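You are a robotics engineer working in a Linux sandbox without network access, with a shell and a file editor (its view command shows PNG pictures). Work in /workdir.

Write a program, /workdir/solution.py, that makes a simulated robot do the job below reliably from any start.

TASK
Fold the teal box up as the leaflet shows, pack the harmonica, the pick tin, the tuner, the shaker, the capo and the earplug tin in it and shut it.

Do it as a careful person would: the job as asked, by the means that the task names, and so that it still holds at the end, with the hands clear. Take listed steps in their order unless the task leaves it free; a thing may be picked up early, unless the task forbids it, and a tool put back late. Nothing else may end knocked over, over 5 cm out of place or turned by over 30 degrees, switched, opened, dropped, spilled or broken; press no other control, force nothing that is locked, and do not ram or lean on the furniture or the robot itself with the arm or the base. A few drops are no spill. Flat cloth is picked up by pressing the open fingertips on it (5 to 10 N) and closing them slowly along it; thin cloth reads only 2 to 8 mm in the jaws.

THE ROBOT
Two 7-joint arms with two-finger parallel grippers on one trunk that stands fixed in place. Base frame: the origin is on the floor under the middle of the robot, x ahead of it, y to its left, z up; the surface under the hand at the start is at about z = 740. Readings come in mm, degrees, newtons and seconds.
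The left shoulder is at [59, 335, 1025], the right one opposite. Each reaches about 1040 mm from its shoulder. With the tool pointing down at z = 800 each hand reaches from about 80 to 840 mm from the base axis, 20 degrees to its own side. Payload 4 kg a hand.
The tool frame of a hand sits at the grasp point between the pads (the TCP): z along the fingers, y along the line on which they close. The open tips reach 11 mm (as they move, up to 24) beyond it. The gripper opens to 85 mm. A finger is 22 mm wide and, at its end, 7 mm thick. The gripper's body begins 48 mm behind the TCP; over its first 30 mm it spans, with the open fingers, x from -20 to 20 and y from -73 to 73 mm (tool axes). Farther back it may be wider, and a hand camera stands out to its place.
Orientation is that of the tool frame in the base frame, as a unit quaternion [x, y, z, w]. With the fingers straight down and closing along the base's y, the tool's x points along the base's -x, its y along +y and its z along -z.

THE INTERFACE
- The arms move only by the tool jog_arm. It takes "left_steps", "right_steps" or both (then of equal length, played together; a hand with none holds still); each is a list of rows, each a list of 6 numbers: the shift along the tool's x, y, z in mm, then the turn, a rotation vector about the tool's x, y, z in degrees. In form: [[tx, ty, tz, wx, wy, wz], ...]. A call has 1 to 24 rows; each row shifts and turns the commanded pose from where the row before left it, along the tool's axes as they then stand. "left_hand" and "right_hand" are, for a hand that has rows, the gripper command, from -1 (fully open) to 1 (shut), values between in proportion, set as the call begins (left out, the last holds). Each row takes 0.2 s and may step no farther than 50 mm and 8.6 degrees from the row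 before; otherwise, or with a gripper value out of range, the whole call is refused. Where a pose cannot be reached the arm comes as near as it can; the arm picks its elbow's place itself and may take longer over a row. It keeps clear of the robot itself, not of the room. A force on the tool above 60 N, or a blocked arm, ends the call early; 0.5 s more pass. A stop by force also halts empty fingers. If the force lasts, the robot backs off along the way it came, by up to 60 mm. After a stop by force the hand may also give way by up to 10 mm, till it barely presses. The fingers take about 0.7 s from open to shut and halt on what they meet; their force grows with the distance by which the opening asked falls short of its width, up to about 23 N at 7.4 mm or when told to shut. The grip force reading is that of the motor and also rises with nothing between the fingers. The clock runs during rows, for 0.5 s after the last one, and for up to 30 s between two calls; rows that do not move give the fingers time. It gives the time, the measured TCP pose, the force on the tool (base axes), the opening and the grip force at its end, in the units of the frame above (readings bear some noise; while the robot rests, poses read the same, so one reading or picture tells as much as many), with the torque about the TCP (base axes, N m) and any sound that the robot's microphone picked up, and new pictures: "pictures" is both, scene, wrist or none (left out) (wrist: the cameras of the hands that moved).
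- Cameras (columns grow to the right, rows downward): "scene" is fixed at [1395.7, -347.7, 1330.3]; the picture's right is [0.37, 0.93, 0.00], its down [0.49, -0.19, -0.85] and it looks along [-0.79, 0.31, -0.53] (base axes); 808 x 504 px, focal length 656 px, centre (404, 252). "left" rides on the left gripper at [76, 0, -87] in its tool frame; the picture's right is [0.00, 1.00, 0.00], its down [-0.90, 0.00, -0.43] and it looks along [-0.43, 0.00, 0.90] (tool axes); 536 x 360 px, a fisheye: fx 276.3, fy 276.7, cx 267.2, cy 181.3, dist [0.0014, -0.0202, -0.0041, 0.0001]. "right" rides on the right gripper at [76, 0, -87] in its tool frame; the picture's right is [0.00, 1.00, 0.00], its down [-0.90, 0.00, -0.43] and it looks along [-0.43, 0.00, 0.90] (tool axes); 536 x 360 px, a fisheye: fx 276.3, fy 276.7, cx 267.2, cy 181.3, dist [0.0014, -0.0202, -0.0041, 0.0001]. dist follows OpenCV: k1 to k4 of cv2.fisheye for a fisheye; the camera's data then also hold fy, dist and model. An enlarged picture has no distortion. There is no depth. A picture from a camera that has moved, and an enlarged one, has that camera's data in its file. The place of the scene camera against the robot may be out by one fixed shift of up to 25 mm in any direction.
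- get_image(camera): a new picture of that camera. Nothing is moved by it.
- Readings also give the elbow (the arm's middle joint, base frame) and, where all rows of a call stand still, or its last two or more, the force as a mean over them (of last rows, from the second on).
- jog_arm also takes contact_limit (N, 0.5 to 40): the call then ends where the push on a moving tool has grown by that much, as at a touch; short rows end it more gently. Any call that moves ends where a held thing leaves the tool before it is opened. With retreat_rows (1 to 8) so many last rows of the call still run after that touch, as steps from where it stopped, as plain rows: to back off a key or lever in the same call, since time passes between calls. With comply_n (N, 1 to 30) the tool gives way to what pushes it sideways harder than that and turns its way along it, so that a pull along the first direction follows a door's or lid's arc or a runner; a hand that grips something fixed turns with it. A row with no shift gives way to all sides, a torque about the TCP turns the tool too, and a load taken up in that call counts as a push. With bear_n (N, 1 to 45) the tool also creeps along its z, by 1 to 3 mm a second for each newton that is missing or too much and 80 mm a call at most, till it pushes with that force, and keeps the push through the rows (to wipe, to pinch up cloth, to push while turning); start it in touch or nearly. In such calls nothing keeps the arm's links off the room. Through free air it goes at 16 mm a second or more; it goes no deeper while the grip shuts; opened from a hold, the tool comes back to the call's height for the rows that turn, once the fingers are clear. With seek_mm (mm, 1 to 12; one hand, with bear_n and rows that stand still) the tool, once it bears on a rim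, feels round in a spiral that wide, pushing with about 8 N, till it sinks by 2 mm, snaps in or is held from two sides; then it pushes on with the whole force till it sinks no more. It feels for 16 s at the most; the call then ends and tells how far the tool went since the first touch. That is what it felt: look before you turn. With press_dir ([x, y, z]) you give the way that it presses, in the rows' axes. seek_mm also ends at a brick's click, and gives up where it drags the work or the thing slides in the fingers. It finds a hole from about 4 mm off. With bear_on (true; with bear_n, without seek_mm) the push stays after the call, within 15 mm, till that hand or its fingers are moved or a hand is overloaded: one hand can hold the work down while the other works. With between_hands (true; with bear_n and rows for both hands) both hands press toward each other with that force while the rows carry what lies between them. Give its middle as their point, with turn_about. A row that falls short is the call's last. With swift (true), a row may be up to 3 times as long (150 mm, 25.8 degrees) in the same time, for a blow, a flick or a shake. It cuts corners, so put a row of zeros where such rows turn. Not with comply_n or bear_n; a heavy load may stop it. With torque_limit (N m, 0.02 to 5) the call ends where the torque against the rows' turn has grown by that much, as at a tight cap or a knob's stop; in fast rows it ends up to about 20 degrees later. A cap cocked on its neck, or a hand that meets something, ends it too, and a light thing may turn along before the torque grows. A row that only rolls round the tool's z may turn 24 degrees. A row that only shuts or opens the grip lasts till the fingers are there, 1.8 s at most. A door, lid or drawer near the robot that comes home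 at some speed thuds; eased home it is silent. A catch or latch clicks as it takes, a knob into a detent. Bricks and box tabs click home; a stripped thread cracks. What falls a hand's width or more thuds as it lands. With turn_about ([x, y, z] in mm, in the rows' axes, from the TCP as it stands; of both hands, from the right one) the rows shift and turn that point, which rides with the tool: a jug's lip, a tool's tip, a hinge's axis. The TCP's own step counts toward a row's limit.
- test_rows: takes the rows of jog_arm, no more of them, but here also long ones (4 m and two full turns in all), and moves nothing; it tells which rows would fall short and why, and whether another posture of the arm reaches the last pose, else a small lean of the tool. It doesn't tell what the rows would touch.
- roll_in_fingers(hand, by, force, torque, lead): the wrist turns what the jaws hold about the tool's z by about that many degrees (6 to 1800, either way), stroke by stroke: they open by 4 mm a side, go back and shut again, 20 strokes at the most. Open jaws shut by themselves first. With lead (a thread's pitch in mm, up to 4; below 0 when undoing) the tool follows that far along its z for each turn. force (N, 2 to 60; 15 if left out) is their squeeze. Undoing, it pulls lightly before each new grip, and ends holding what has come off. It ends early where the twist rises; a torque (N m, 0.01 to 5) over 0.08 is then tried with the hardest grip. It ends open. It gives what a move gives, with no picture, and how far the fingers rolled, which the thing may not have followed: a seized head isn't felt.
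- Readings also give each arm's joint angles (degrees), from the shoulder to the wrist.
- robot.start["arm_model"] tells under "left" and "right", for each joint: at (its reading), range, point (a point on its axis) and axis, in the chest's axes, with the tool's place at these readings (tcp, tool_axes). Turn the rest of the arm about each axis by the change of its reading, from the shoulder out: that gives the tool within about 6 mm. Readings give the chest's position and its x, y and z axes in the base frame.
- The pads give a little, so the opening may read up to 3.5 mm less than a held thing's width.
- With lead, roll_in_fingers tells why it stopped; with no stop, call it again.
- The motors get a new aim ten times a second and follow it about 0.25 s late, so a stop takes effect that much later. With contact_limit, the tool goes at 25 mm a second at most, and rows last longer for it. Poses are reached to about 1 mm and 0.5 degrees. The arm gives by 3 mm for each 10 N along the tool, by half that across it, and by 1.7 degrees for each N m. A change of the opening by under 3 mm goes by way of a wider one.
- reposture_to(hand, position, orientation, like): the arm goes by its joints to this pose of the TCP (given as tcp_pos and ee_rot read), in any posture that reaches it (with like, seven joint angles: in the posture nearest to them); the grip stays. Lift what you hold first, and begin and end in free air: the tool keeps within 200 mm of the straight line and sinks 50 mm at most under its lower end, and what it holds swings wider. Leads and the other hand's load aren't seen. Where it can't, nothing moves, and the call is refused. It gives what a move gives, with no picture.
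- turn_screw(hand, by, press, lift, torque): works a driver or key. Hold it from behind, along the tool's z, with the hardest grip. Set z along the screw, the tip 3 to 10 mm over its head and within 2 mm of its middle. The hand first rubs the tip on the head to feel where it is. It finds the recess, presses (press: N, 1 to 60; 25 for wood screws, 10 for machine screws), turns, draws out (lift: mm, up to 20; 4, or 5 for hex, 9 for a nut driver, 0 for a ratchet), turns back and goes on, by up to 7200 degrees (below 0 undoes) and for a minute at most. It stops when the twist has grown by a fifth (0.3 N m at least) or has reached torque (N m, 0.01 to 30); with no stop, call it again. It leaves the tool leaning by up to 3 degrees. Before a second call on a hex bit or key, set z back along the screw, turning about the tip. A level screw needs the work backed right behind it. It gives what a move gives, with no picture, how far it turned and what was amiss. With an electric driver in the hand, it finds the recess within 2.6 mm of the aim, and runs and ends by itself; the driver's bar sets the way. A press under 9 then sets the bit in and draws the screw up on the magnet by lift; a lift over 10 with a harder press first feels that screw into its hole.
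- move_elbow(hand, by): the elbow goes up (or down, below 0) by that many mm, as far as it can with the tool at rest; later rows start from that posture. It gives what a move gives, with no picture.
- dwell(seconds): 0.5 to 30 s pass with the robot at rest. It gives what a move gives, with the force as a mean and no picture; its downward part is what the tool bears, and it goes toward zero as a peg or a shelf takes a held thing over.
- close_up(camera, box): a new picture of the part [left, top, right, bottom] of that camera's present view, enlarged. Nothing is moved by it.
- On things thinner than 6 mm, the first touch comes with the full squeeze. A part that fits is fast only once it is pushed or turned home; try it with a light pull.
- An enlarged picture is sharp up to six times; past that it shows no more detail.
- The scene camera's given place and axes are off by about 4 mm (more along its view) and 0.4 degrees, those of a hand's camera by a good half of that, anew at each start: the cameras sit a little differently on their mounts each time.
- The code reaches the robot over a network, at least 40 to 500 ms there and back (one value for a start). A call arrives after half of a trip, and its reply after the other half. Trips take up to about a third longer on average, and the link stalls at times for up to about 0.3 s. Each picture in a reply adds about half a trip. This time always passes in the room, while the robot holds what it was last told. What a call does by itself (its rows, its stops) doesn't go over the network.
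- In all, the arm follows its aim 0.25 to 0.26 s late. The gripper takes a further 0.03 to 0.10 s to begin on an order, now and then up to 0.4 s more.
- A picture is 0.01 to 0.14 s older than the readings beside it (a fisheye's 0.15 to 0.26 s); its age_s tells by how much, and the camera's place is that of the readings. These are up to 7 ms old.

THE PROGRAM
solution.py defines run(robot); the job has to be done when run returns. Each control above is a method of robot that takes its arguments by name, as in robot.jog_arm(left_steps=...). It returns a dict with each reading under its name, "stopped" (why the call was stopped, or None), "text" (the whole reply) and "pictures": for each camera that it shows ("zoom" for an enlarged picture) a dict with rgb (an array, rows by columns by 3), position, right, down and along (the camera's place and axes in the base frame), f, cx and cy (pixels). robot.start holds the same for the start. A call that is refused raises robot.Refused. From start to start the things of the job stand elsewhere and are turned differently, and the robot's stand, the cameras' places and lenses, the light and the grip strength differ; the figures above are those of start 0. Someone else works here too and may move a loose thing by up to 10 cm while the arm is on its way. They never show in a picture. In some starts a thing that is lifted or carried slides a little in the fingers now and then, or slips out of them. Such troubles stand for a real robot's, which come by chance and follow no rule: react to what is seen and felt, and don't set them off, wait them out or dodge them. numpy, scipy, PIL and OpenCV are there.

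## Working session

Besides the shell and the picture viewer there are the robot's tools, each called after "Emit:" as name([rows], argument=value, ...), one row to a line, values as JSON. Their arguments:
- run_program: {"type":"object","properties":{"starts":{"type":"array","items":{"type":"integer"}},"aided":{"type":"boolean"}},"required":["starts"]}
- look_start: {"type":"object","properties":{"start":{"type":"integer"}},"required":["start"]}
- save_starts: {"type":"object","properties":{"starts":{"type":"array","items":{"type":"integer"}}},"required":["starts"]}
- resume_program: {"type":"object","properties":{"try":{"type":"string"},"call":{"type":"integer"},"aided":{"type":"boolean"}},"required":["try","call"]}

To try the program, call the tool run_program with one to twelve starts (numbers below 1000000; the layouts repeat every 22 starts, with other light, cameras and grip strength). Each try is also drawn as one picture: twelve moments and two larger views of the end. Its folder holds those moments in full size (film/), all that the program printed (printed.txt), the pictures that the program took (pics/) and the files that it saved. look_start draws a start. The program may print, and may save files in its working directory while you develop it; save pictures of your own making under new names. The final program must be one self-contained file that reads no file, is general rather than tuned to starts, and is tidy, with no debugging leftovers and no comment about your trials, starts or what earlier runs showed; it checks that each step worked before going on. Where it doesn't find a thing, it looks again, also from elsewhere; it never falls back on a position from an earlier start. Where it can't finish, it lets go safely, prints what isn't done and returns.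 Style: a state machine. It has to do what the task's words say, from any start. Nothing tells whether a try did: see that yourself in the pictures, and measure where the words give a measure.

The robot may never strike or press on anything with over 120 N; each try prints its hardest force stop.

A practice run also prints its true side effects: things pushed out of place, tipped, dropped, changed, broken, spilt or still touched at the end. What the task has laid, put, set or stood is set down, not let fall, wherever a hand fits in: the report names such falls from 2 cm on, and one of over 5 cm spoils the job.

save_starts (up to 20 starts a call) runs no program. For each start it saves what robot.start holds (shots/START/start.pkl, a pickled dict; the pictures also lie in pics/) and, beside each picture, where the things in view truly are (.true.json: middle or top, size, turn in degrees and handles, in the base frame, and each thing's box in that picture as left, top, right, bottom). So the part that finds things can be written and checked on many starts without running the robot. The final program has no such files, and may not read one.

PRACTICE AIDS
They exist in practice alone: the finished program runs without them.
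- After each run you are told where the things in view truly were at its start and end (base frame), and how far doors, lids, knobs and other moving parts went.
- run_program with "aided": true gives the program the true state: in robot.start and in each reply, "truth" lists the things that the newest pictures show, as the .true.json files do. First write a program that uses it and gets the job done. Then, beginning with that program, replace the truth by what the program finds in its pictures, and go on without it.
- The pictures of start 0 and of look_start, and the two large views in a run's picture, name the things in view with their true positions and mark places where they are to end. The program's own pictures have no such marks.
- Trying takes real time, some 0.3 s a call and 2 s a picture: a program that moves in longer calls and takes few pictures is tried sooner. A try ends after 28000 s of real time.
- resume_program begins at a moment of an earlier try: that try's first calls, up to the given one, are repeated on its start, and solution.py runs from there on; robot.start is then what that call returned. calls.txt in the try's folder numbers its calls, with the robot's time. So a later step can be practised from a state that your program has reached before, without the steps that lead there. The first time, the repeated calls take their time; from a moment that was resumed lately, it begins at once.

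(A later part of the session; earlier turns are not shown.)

View /workdir/pics/m.png

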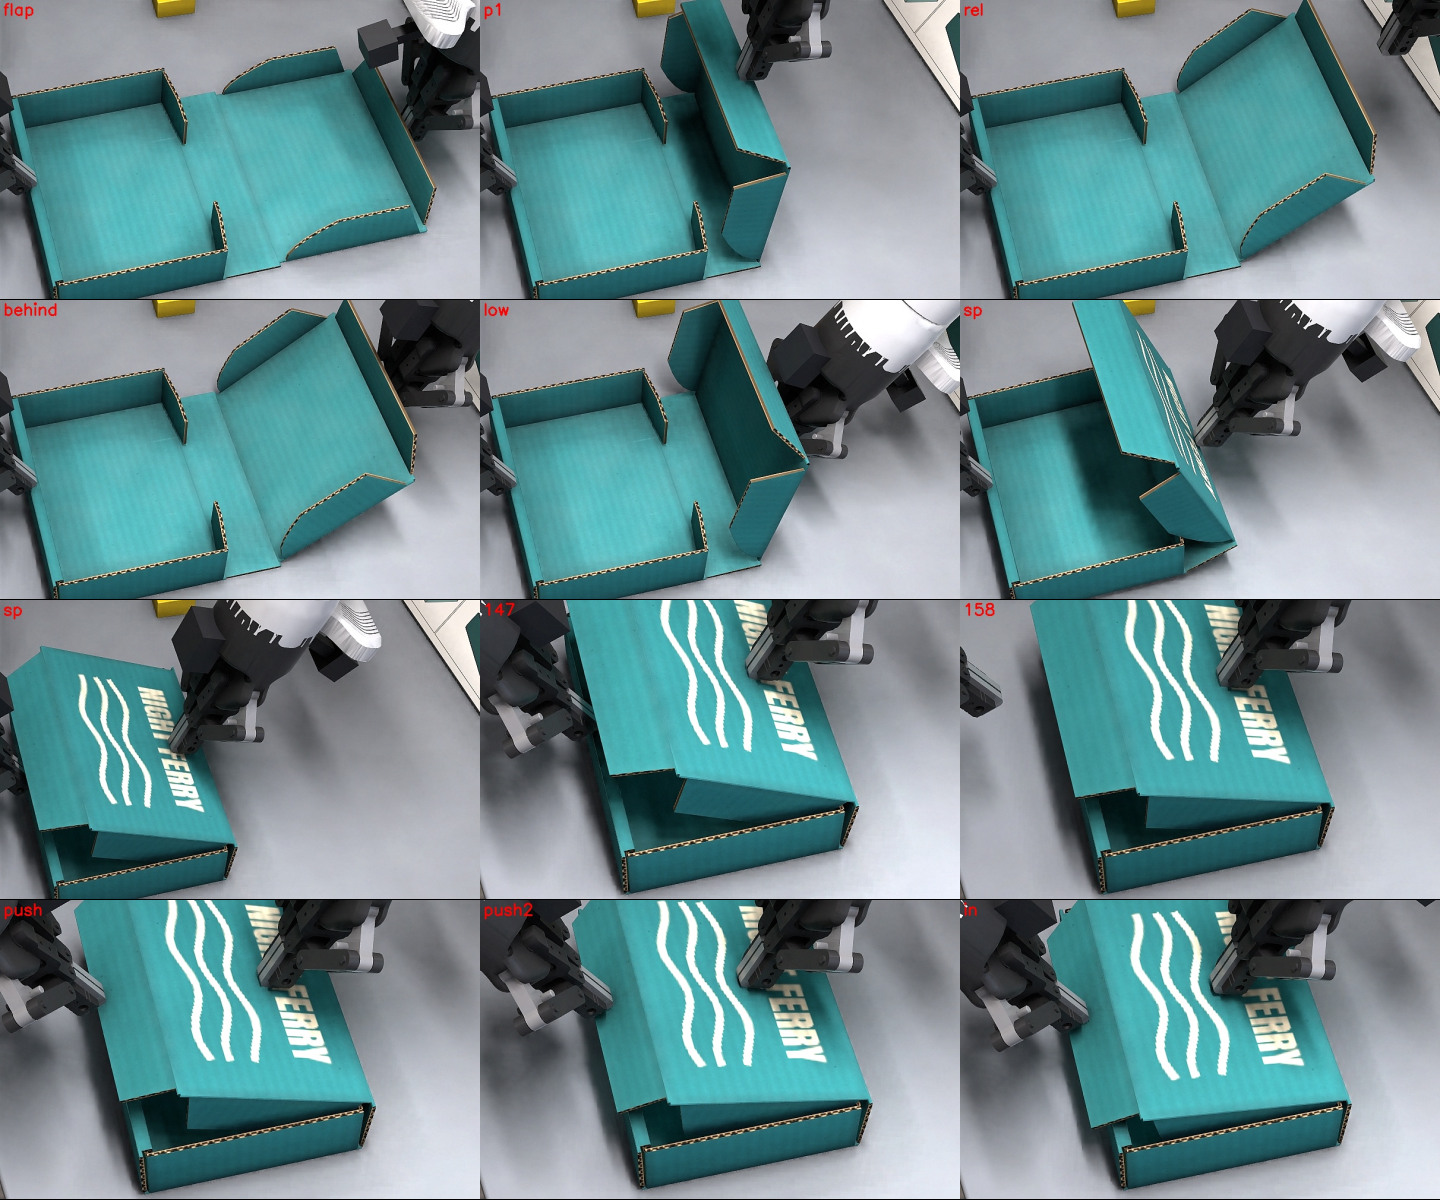

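```bash
cd /workdir; ls dev runs | head -100
```

```text
dev:
cam.py
e1.py
e10.py
e11.py
e12.py
e13.py
e14.py
e15.py
e16.py
e17.py
e18.py
e2.py
e3.py
e4.py
e5.py
e6.py
e7.py
e8.py
e9.py
geo.py
lib.py
mk.sh
mont.py
summ.py

runs:
003_start0
004_start0
005_start0
006_start0
007_start0
008_start0
009_start0
010_start0
011_start0
012_start0
013_start19
014_start19
015_start19
016_start19
017_start19
018_start19
019_start19
020_start19
021_start19
022_start19
023_start19
024_start19
025_start19
026_start12
026_start19
026_start3
026_start7
027_start19
028_start19
```

```bash
cd /workdir; cat dev/lib.py; cat dev/e18.py; cat dev/e12.py | head -60; cat dev/mk.sh dev/mont.py
```

```text
import numpy as np, cv2, pickle, time
from scipy.spatial.transform import Rotation as Rot
A=lambda *a: np.array(a,float)
def unit(v): v=np.asarray(v,float); return v/np.linalg.norm(v)
def rot(axis,deg): return Rot.from_rotvec(unit(axis)*np.radians(deg)).as_matrix()
X,Y,Z=np.eye(3)
def down(az):
    "tool pointing down, its x (camera side) at azimuth az"
    return rot(Z,az)@np.diag([1.,-1,-1])
def lean(az,deg):
    "rotation that leans the tool's body toward azimuth az"
    return rot(rot(Z,az)@Y,deg)
def rv(R): return Rot.from_matrix(R).as_rotvec(degrees=True)
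def project(p,P):
    d=np.asarray(P,float)-p['position']
    x,y,z=d@p['right'],d@p['down'],d@p['along']
    if p.get('model')=='fisheye':
        r=np.hypot(x,y)+1e-9;t=np.arctan2(r,z);k=p['dist'];t2=t*t
        td=t*(1+t2*(k[0]+t2*(k[1]+t2*(k[2]+t2*k[3]))))
        return np.stack([p['cx']+p['f']*td*x/r,p['cy']+p['fy']*td*y/r],-1)
    return np.stack([p['cx']+p['f']*x/z,p['cy']+p.get('fy',p['f'])*y/z],-1)
MODEL={'left': {'at': [-8.81, 31.95, -44.07, 83.7, 22.61, 73.41, 142.65], 'range': [[-175.0, 175.0], [-126.0, 126.0], [-175.0, 175.0], [2.0, 145.0], [-175.0, 175.0], [-117.0, 117.0], [-175.0, 175.0]], 'point': [[60.0, 330.0, -128.4], [59.2, 335.3, 0.0], [168.2, 358.7, 178.5], [275.2, 370.6, 359.4], [431.0, 244.3, 302.4], [511.7, 182.6, 272.2], [511.7, 182.4, 104.8]], 'axis': [[0.0, 0.0, -1.0], [-0.1531, 0.9882, 0.0], [0.5229, 0.081, 0.8485], [0.4732, 0.8004, -0.3681], [0.7621, -0.5815, -0.2847], [0.6068, 0.7949, 0.0005], [0.001, -0.0001, -1.0]], 'slides': [False, False, False, False, False, False, False], 'tcp': [511.9, 182.4, -37.3], 'tool_axes': [[-1.0, 0.0002, -0.001], [0.0002, 1.0, -0.0001], [0.001, -0.0001, -1.0]]}, 'right': {'at': [-28.7, 22.42, -71.01, 88.0, 21.24, 84.7, 137.07], 'range': [[-175.0, 175.0], [-126.0, 126.0], [-175.0, 175.0], [2.0, 145.0], [-175.0, 175.0], [-117.0, 117.0], [-175.0, 175.0]], 'point': [[60.0, -330.0, -128.4], [57.4, -334.7, 0.0], [124.7, -378.8, 194.5], [191.2, -412.9, 391.3], [339.3, -267.0, 374.4], [416.4, -195.1, 364.7], [416.4, -194.9, 197.3]], 'axis': [[0.0, 0.0, 1.0], [0.4803, 0.8771, 0.0], [-0.3345, 0.1832, -0.9244], [-0.6104, 0.7052, 0.3606], [-0.7292, -0.6781, 0.0918], [-0.681, 0.7323, -0.0001], [-0.0005, -0.0003, 1.0]], 'slides': [False, False, False, False, False, False, False], 'tcp': [416.5, -194.9, 55.2], 'tool_axes':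 [[-1.0, 0.0002, -0.0005], [0.0002, 1.0, 0.0003], [0.0005, 0.0003, -1.0]]}}
class Kin:
    def __init__(s,m,chest):
        s.at=np.array(m['at']);s.ax=np.array([unit(a) for a in m['axis']]);s.pt=np.array(m['point'])+chest
        s.lo,s.hi=np.array(m['range']).T;s.p=np.array(m['tcp'])+chest;s.R=Rot.from_matrix(np.array(m['tool_axes']).T).as_matrix()
    def fk(s,q):
        Rs=Rot.from_rotvec(s.ax*np.radians(q-s.at)[:,None]).as_matrix()
        R=np.eye(3);t=np.zeros(3);ax=[];pt=[]
        for i in range(7):
            ax.append(R@s.ax[i]);pt.append(R@s.pt[i]+t)
            t=t+R@(s.pt[i]-Rs[i]@s.pt[i]);R=R@Rs[i]
        return R@s.p+t,R@s.R,np.array(ax),np.array(pt)
    def ik(s,p,R,q,n=60):
        q=np.array(q,float)
        for i in range(n):
            p0,R0,ax,pt=s.fk(q)
            e=np.r_[(p-p0)/300,np.radians(rv(R@R0.T))]
            J=np.vstack([np.cross(ax,p0-pt).T/300,ax.T])
            Ji=J.T@np.linalg.inv(J@J.T+1e-3*np.eye(6))
            g=-np.radians(q)*A(0,0,.3,0,.1,0,0)*(i<n-15)
            d=Ji@e+g-Ji@(J@g)
            d*=min(1,.4/(np.abs(d).max()+1e-9))
            q=q+np.degrees(d);q[6]=(q[6]+180)%360-180;q[:6]=np.clip(q[:6],s.lo[:6],s.hi[:6])
        return q,np.linalg.norm(e)*300
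class Hand:
    def __init__(s,W,name):
        s.W=W;s.n=name;s.sync()
        s.kin=Kin(MODEL[name],A(0,0,1025))
    def get(s,k): return np.array(s.W.st[s.n+'_'+k])
    pos=property(lambda s:s.get('tcp_pos'))
    ori=property(lambda s:Rot.from_quat(s.get('ee_rot')).as_matrix())
    force=property(lambda s:s.get('contact_force'))
    q=property(lambda s:s.get('joint angles'))
    def sync(s): s.p,s.R=s.pos,s.ori
    def rows(s,poses,step=45,turn=8):
        out=[]
        for p,R in poses:
            if R is None: R=s.R
            w=rv(s.R.T@R);n=max(1,int(np.ceil(max(np.linalg.norm(p-s.p)/step,np.linalg.norm(w)/turn))))
            d=(p-s.p)/n;dR=Rot.from_rotvec(w/n,degrees=True).as_matrix()
            for i in range(n):
                out.append([float(x) for x in np.r_[s.R.T@d,w/n]]);s.R=s.R@dR
            s.p,s.R=np.array(p,float),R
        return out
    def move(s,poses,step=45,turn=8,width=None,still=0,**k):
        rows=s.rows(poses,step,turn)+[[0]*6]*still
        if width is not None: k[s.n+'_hand']=float(1-width/42.5)
        for i in range(0,len(rows),24):
            st=s.W.call('jog_arm',**{s.n+'_steps':rows[i:i+24]},**k)
            if st['stopped']: s.sync();return st['stopped']
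    def go(s,p,R=None,fix=False,**k):
        R=s.R if R is None else R
        r=s.move([(p,R)],**k)
        if fix and not r:
            s.sync();s.move([(p,R)],still=1);s.sync()
        return r
    def by(s,d,**k): return s.go(s.p+d,**k)
    def grip(s,w): return s.move([],still=1,width=w)
    def jump(s,p,R):
        sh=s.kin.pt[0];az=np.degrees(np.arctan2(p[1]-sh[1],p[0]-sh[0]))*s.kin.ax[0][2]
        q,e=s.kin.ik(p,R,[az,40,0,80,0,60,0])
        s.W.call('reposture_to',hand=s.n,position=[float(x) for x in p],orientation=[float(x) for x in Rot.from_matrix(R).as_quat()],like=[float(x) for x in q]);s.sync()
    def tip(s,p,Q,off=(0,0,24)):
        R=s.W.B@Q; return s.W.pt(A(*p))-R@A(*off),R
    def to(s,p,Q=None,off=(0,0,24),**k):
        Q=s.W.B.T@s.R if Q is None else Q
        return s.go(*s.tip(p,Q,off),**k)
    def bby(s,*d,**k): return s.by(s.W.B@A(*d),**k)
    def hold(s,p,Q,F=30,k=.33):
        s.to((p[0],p[1],9),Q,fix=True)
        d=unit(-Z+k*unit((A(59,335 if s.n=='left' else -335,0)-s.p)*A(1,1,0)))
        s.move([],still=6,bear_n=F,bear_on=True,press_dir=list(s.R.T@d));s.sync();s.log('hold')
    def log(s,t=''):
        W=s.W
        print(t,s.n[0],'tip',W.loc(s.pos+24*s.ori[:,2]).round(1),'dev',(W.B.T@(s.pos-s.p)).round(1),'F',(W.B.T@s.force).round(1),'w',s.get('gripper_width'),'elb',s.get('elbow').round())
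KNOWN=('time','stops so far','left_','right_','chest','left joints allow','right joints allow')
class World:
    def __init__(s,robot):
        np.set_printoptions(suppress=True,linewidth=200,precision=2)
        s.robot=robot;s.st=dict(robot.start);s.n=0;s.truth={};s.k=0
        if 'left_tcp_pos' not in s.st: s.call('dwell',seconds=.5)
        if not s.st.get('truth'): s.call('get_image',camera='scene')
        s.L=Hand(s,'left');s.R=Hand(s,'right');s.upd(s.st)
    def upd(s,r):
        for t in r.get('truth') or []: s.truth[t['name'].replace('teal box ','')]=t
        if 'teal box' in s.truth and getattr(s,'track',1):
            b=s.truth['teal box'];s.o=A(*b['centre'][:2],740);s.B=rot(Z,b['yaw'])
    def call(s,f,**k):
        r=getattr(s.robot,f)(**k);s.n+=1
        s.st.update(r)
        if f not in('get_image','close_up'):
            ex=[l for l in r['text'].split('\n') if not l.startswith(KNOWN)]
            ex=[l for l in ex if 'as much as was asked' not in l]
            if ex: print(f'  [{s.n}]',' / '.join(ex).replace('out of reach, approached as far as the arm can','OOR')[:250])
        return r
    def pt(s,*a): return s.o+s.B@(A(*a) if len(a)==3 else a[0])
    def loc(s,p): return s.B.T@(p-s.o)
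    def snap(s,name,cam='scene',at=(0,0,20),r=200):
        p=s.robot.start['pictures'].get('scene') if cam=='scene' else None
        if p is None:
            p=s.call('get_image',camera=cam)['pictures'][cam]
            if cam=='scene': s.robot.start['pictures']['scene']=p
        P=s.pt(*at);x,y=project(p,P);h=r*p['f']/np.linalg.norm(P-p['position']);H,Wd=p['rgb'].shape[:2]
        hv=h*.62 if cam=='scene' else h
        res=s.call('close_up',camera=cam,box=[int(max(0,x-h)),int(max(0,y-hv)),int(min(Wd,x+h)),int(min(H,y+hv))])
        z=res['pictures']['zoom'];im=z['rgb'][:,:,::-1]
        im=cv2.convertScaleAbs(im,alpha=min(2.5,130/im.mean()));cv2.putText(im,name,(5,25),0,.9,(0,0,255),2)
        cv2.imwrite(f's{s.k:02d}_{name}.jpg',im);s.k+=1
        s.upd(res);b=s.truth.get('teal box')
        if b: print(f'#{s.n}',name,b['centre'],b['yaw'],b['tilt'],{''.join(w[0] for w in t['name'].split()[2:]):t['now'] for t in res['truth'] if 'now' in t and abs(t['now'])>.6})
def both(W,pl,pr,n,**k):
    a=W.L.rows([(W.L.p+(pl[0]-W.L.p)*i/n,W.L.R@Rot.from_rotvec(rv(W.L.R.T@pl[1])*i/n,degrees=True).as_matrix()) for i in range(1,n+1)],50,8.5)
    b=W.R.rows([(W.R.p+(pr[0]-W.R.p)*i/n,W.R.R@Rot.from_rotvec(rv(W.R.R.T@pr[1])*i/n,degrees=True).as_matrix()) for i in range(1,n+1)],50,8.5)
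    return W.call('jog_arm',left_steps=a,right_steps=b,**k)
def cs(a): return np.cos(np.radians(a)),np.sin(np.radians(a))
def lift(H,hinge,d,r,Q,F=14,stages=(15,35,55),gap=5,out=0):
    "friction-lift the edge at hinge+r*d"
    W=H.W;d=A(*d,0);hinge=A(*hinge,0)
    p=hinge+d*(r+11+gap)
    H.to(p+70*Z+out*d,Q)
    if out: H.to(p+5*Z+out*d,Q)
    H.to(p+4*Z,Q,fix=True,step=10 if out else 45)
    H.bby(0,0,-6,step=1,contact_limit=2)
    H.move([(H.p+.3*Z,None)],still=4,bear_n=F,press_dir=list(H.R.T@W.B@-d));H.log('bear')
    a0=0
    for a in stages:
        t=np.radians(np.linspace(a0,a,max(7,int(r*(a-a0)/57/4))));a0=a
        P=[(H.p+W.B@(r*(np.cos(x)-np.cos(t[0]))*d+r*(np.sin(x)-np.sin(t[0]))*Z),None) for x in t[1:]]
        m=t.mean()
        H.move(P,bear_n=F,press_dir=list(H.R.T@W.B@-(np.cos(m)*d+np.sin(m)*Z)))
    H.log('lifted');H.sync()
def path(H,pts,Q,step=12,off=(0,0,24),**k): return H.move([H.tip(p,Q,off) for p in pts],step=step,**k)
def unhold(H,up=90):
    H.sync();H.by(25*unit(Z-.33*unit((A(59,335 if H.n=='left' else -335,0)-H.p)*A(1,1,0))),step=8);H.by(up*Z);H.sync()
def side(H,s,v=10,cyc=4):
    Q=down(0)
    lift(H,(96.5*s,v),(s,0),47.2,Q)
    H.bby(38*s,0,8,step=10);H.sync();H.log('rel')
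    path(H,[(160*s,v,8),(125*s,v-15,10),(105*s,-20,25),(87*s,-20,25)],Q);H.log('over')
    path(H,[(125*s,-20,25),(87*s,-20,25),(87*s,-20,25)]*cyc+[(135*s,-20,25),(135*s,-20,80)],Q,step=20)
def ear(H,s,e,amax=165,L=58):
    "s: side sign, e: -1 front, +1 back"
    P=[]
    def at(a,w=7,r=L-14,gap=0):
        c,n=cs(a);o=11*abs(c)+11*abs(n)*(a>20)*.8+1.5+gap;o=min(o,14+gap)
        return H.tip((s*(97.5-r*n+o*c),e*(68.2+r*c+o*n),w),lean(0,s*8*max(0,1-a/120))@down(0))
    H.go(*at(0,80,gap=28));H.go(*at(0,7,gap=24))
    H.move([at(a) for a in np.linspace(0,amax,15)],step=15,still=2);H.log('ear')
    return at

def overbend(H,s,cyc=4,w=35):
    Q=down(0)
    path(H,[(145*s,-20,80),(145*s,-20,28)],Q,step=45)
    path(H,[(95*s,-20,28),(70*s,-20,w),(70*s,-20,w),(95*s,-20,30),(120*s,-20,28)]*(cyc-1)+[(95*s,-20,28),(70*s,-20,w),(70*s,-20,w)],Q,step=30);H.log('over');H.W.snap('over')
    path(H,[(95*s,-20,30),(130*s,-20,28),(130*s,-20,80)],Q,step=30)
def overbend(H,s,w=34):
    Q=down(0)
    path(H,[(145*s,-20,80),(145*s,-20,28)],Q,step=45)
    path(H,[(95*s,-20,28),(70*s,-20,w)],Q,step=20,still=18);H.W.call('dwell',seconds=3)
    path(H,[(95*s,-20,32),(130*s,-20,28),(130*s,-20,80)],Q,step=12)
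def ear(H,s,e,amax=128,L=58):
    def at(a,w=None,r=L-12,gap=0):
        if w is None: w=np.interp(a,[0,60,amax],[13,11,5.5])
        c,n=cs(a);o=11*abs(c)+11*abs(n)*(a>20)*.8+1.5+gap;o=min(o,14+gap)
        return H.tip((s*(97.5-r*n+o*c),e*(68.2+r*c+o*n),w),lean(0,s*5*max(0,1-a/90))@down(0))
    H.go(*at(0,80,gap=28));H.go(*at(0,gap=24))
    H.move([at(a) for a in np.linspace(0,60,8)],step=15);H.W.snap('e60',at=(s*80,e*70,20),r=90)
    H.move([at(a) for a in np.linspace(70,amax,7)],step=15,still=10);H.log('ear');H.W.snap('emax',at=(s*80,e*70,20),r=90)
    H.move([at(a,5.5) for a in (110,90,70,50)],step=15);H.W.snap('back',at=(s*80,e*70,20),r=90)
    H.go(*at(45,80));H.W.snap('up',at=(s*80,e*70,20),r=90)
def tipz(g): return float(np.interp(g,[0,20,43,65,85],[24,23.6,21.5,17.3,11]))
def nudge(H,s):
    path(H,[(140*s,-10,90),(140*s,-10,30)],down(0),step=45)
    path(H,[(109*s,-10,30),(109*s,-10,30),(130*s,-10,30)],down(0),step=6);H.bby(0,0,70)
def rollover(H):
    W=H.W;sn=lambda n:W.snap(n,at=(0,-70,20),r=130)
    Q=down(-90);g=36;off=(0,0,tipz(g))
    H.to((0,-185,110),Q,off,width=g)
    H.to((0,-185,62),Q,off)
    path(H,[(0,-130,64),(0,-102,72)],Q,off=off,step=10);H.log('up');sn('up')
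    path(H,[(0,-80,72),(0,-62,64),(0,-57,53)],Q,off=off,step=6);H.log('flat');sn('flat')
    path(H,[(0,-60,45),(0,-59,30)],Q,off=off,step=5);H.log('down');sn('down')
    H.bby(0,-4,0);H.grip(22)
    path(H,[(0,-63,18),(0,-68,16)],Q,off=(0,0,24),step=5);H.log('down2');sn('down2')
    H.grip(0);H.log('pinch');sn('pinch')
    H.grip(30);H.bby(0,0,90);sn('rel')
def lidpose(H,b,t,lam,s=108,deep=0):
    cb,sb=cs(b);ct,st=cs(t);cl,sl=cs(lam)
    n=A(0,st,-ct);x=A(0,cl,-sl)
    c=A(0,71.5+47.1*cb,2+47.1*sb)+s*A(0,ct,st)+(1.5-deep+22*max(0,-x@n))*n
    return H.tip(c,lean(90,lam)@down(90),(-11,0,24))
def run(robot):
    W=World(robot);L,R=W.L,W.R;W.track=0
    sn=lambda n:W.snap(n,at=(0,110,70),r=200)
    R.sync();R.bby(0,0,20);R.sync()
    QH=lean(-90,28)@down(-90);R.to((0,-75,56),QH,fix=True)
    d=unit(-Z+.33*unit((A(59,-335,0)-R.p)*A(1,1,0))+.17*W.B@Y)
    R.move([],still=6,bear_n=22,bear_on=True,press_dir=list(R.R.T@d));R.sync();R.log('hold')
    Q=lean(90,12)@down(-90);off=(11,0,24)
    pol=lambda c,r,a:(0,c+r*cs(a)[0],2+r*cs(a)[1])
    L.to((0,280,100),down(0));L.to((0,287,70),Q,off);L.to((0,285,15),Q,off,fix=True)
    path(L,[(0,252,15)],Q,off=off,step=8);L.log();sn('flap')
    path(L,[pol(118.6,134.5,a) for a in np.linspace(12,92,12)],Q,off=off,step=20,still=5);L.log();sn('p1')
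    path(L,[pol(118.6,r,a) for r,a in((137,75),(142,60),(170,45),(185,45))],Q,off=off,step=20);sn('rel')
    L.to((0,260,140),down(0));L.to((0,260,140),down(90));off=(-11,0,24)
    L.move([L.tip((0,246,58),lean(90,8)@down(90),off),L.tip((0,218,58),lean(90,20)@down(90),off)],step=20);L.log();sn('behind')
    L.move([lidpose(L,0,t,lam,s) for t,s,lam in[(45,110,25),(65,108,30),(80,95,33),(85,24,33)]],step=12,turn=5);L.log();sn('low')
    for seg in ([(57,38,31),(61,52,29),(63,66,27)],[(65,80,25),(66,96,23),(68,113,22)]):
        L.move([L.tip(pol(71.5,r,a),lean(90,lam)@down(90),off) for r,a,lam in seg],step=8);L.log();sn('sp')
    sn=lambda n:W.snap(n,at=(30,10,70),r=150)
    L.move([lidpose(L,91,147,25,50)],step=6);L.log();sn('147')
    Q=lean(-90,30)@down(-90)
    R.sync();R.bby(-4,-8,18,step=6);R.sync();R.to((0,-110,95),Q,off)
    L.move([lidpose(L,90,158,25,52)],step=3,turn=5);L.log();sn('158')
    path(R,[(0,-92,92),(0,-72,86)],Q,off=off,step=6);R.log();sn('push')
    path(R,[(0,-55,77)],Q,off=off,step=4);R.log();L.log();sn('push2')
    both(W,lidpose(L,90,170,25,53),R.tip((0,-58,63),Q,off),6);R.log();L.log();sn('in')
def lidpose(H,b,t,lam,s=108,deep=0):
    cb,sb=cs(b);ct,st=cs(t);cl,sl=cs(lam)
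    n=A(0,st,-ct);x=A(0,cl,-sl)
    c=A(0,71.5+47.1*cb,2+47.1*sb)+s*A(0,ct,st)+(1.5-deep+22*max(0,-x@n))*n
    return H.tip(c,lean(90,lam)@down(90),(-11,0,24))
def run(robot):
    W=World(robot);L,R=W.L,W.R
    sn=lambda n:W.snap(n,at=(0,20,60),r=200)
    L.to((120,260,110),down(30));unhold(R,80)
    R.to((0,-60,110),lean(-90,20)@down(-45))
    QH=lean(-90,20)@down(-90);R.to((0,-76,58),QH,fix=True)
    d=unit(-Z+.33*unit((A(59,-335,0)-R.p)*A(1,1,0)))
    R.move([],still=6,bear_n=20,bear_on=True,press_dir=list(R.R.T@d));R.sync();R.log('hold')
    L.to((0,272,110),down(90))
    lift(L,(0,71.5),(0,1),181.5,down(90),F=5,stages=(6,20,45));sn('lift')
    L.move([L.tip((0,71.5+181*np.cos(np.radians(a))+11,181*np.sin(np.radians(a))-d),down(90)) for a,d in((55,6),(65,12),(75,18),(85,23))],step=15);L.log();sn('85')
    L.move([lidpose(L,85,t,(t-90)/4) for t in range(95,151,8)],step=15);L.log();sn('143')
    sn=lambda n:W.snap(n,at=(40,0,40),r=130)
    for b,t in ((83,158),(83,168),(88,175),(90,180)):
        L.go(*lidpose(L,b,t,15),step=4,contact_limit=25);L.log();sn(str(t))
    L.go(*lidpose(L,90,180,15,deep=6),step=2);L.log();sn('press')
    W.call('dwell',seconds=6)
    L.bby(0,0,14,step=2);sn('rel')
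    L.bby(0,0,80,step=10);sn('rel')
#!/bin/bash
cd /workdir; cat dev/lib.py "$@" > solution.py; python3 -m py_compile solution.py
import cv2,glob,sys,numpy as np
d=sorted(glob.glob('/workdir/runs/*'))[-1]
a=sys.argv[1:]
if a and a[0].startswith('r'): d=glob.glob('/workdir/runs/'+a.pop(0)[1:].zfill(3)+'*')[0]
fs=sorted(glob.glob(d+'/s[0-9]*.jpg'))
if a: fs=[fs[int(i)] for i in a]
n=len(fs);c=1 if n==1 else 2 if n<=4 else 3 if n<=12 else 4;w={1:808,2:640,3:480,4:380}[c];h=int(w*.625)
ims=[]
for f in fs:
    im=cv2.imread(f);k=min(w/im.shape[1],h/im.shape[0]);im=cv2.resize(im,None,fx=k,fy=k,interpolation=cv2.INTER_AREA)[:h,:w]
    o=np.zeros((h,w,3),np.uint8);o[:im.shape[0],:im.shape[1]]=im;ims.append(o)
while len(ims)%c: ims.append(ims[0]*0)
cv2.imwrite('/workdir/pics/m.png',np.vstack([np.hstack(ims[i:i+c]) for i in range(0,len(ims),c)]))
print(d,n)
```

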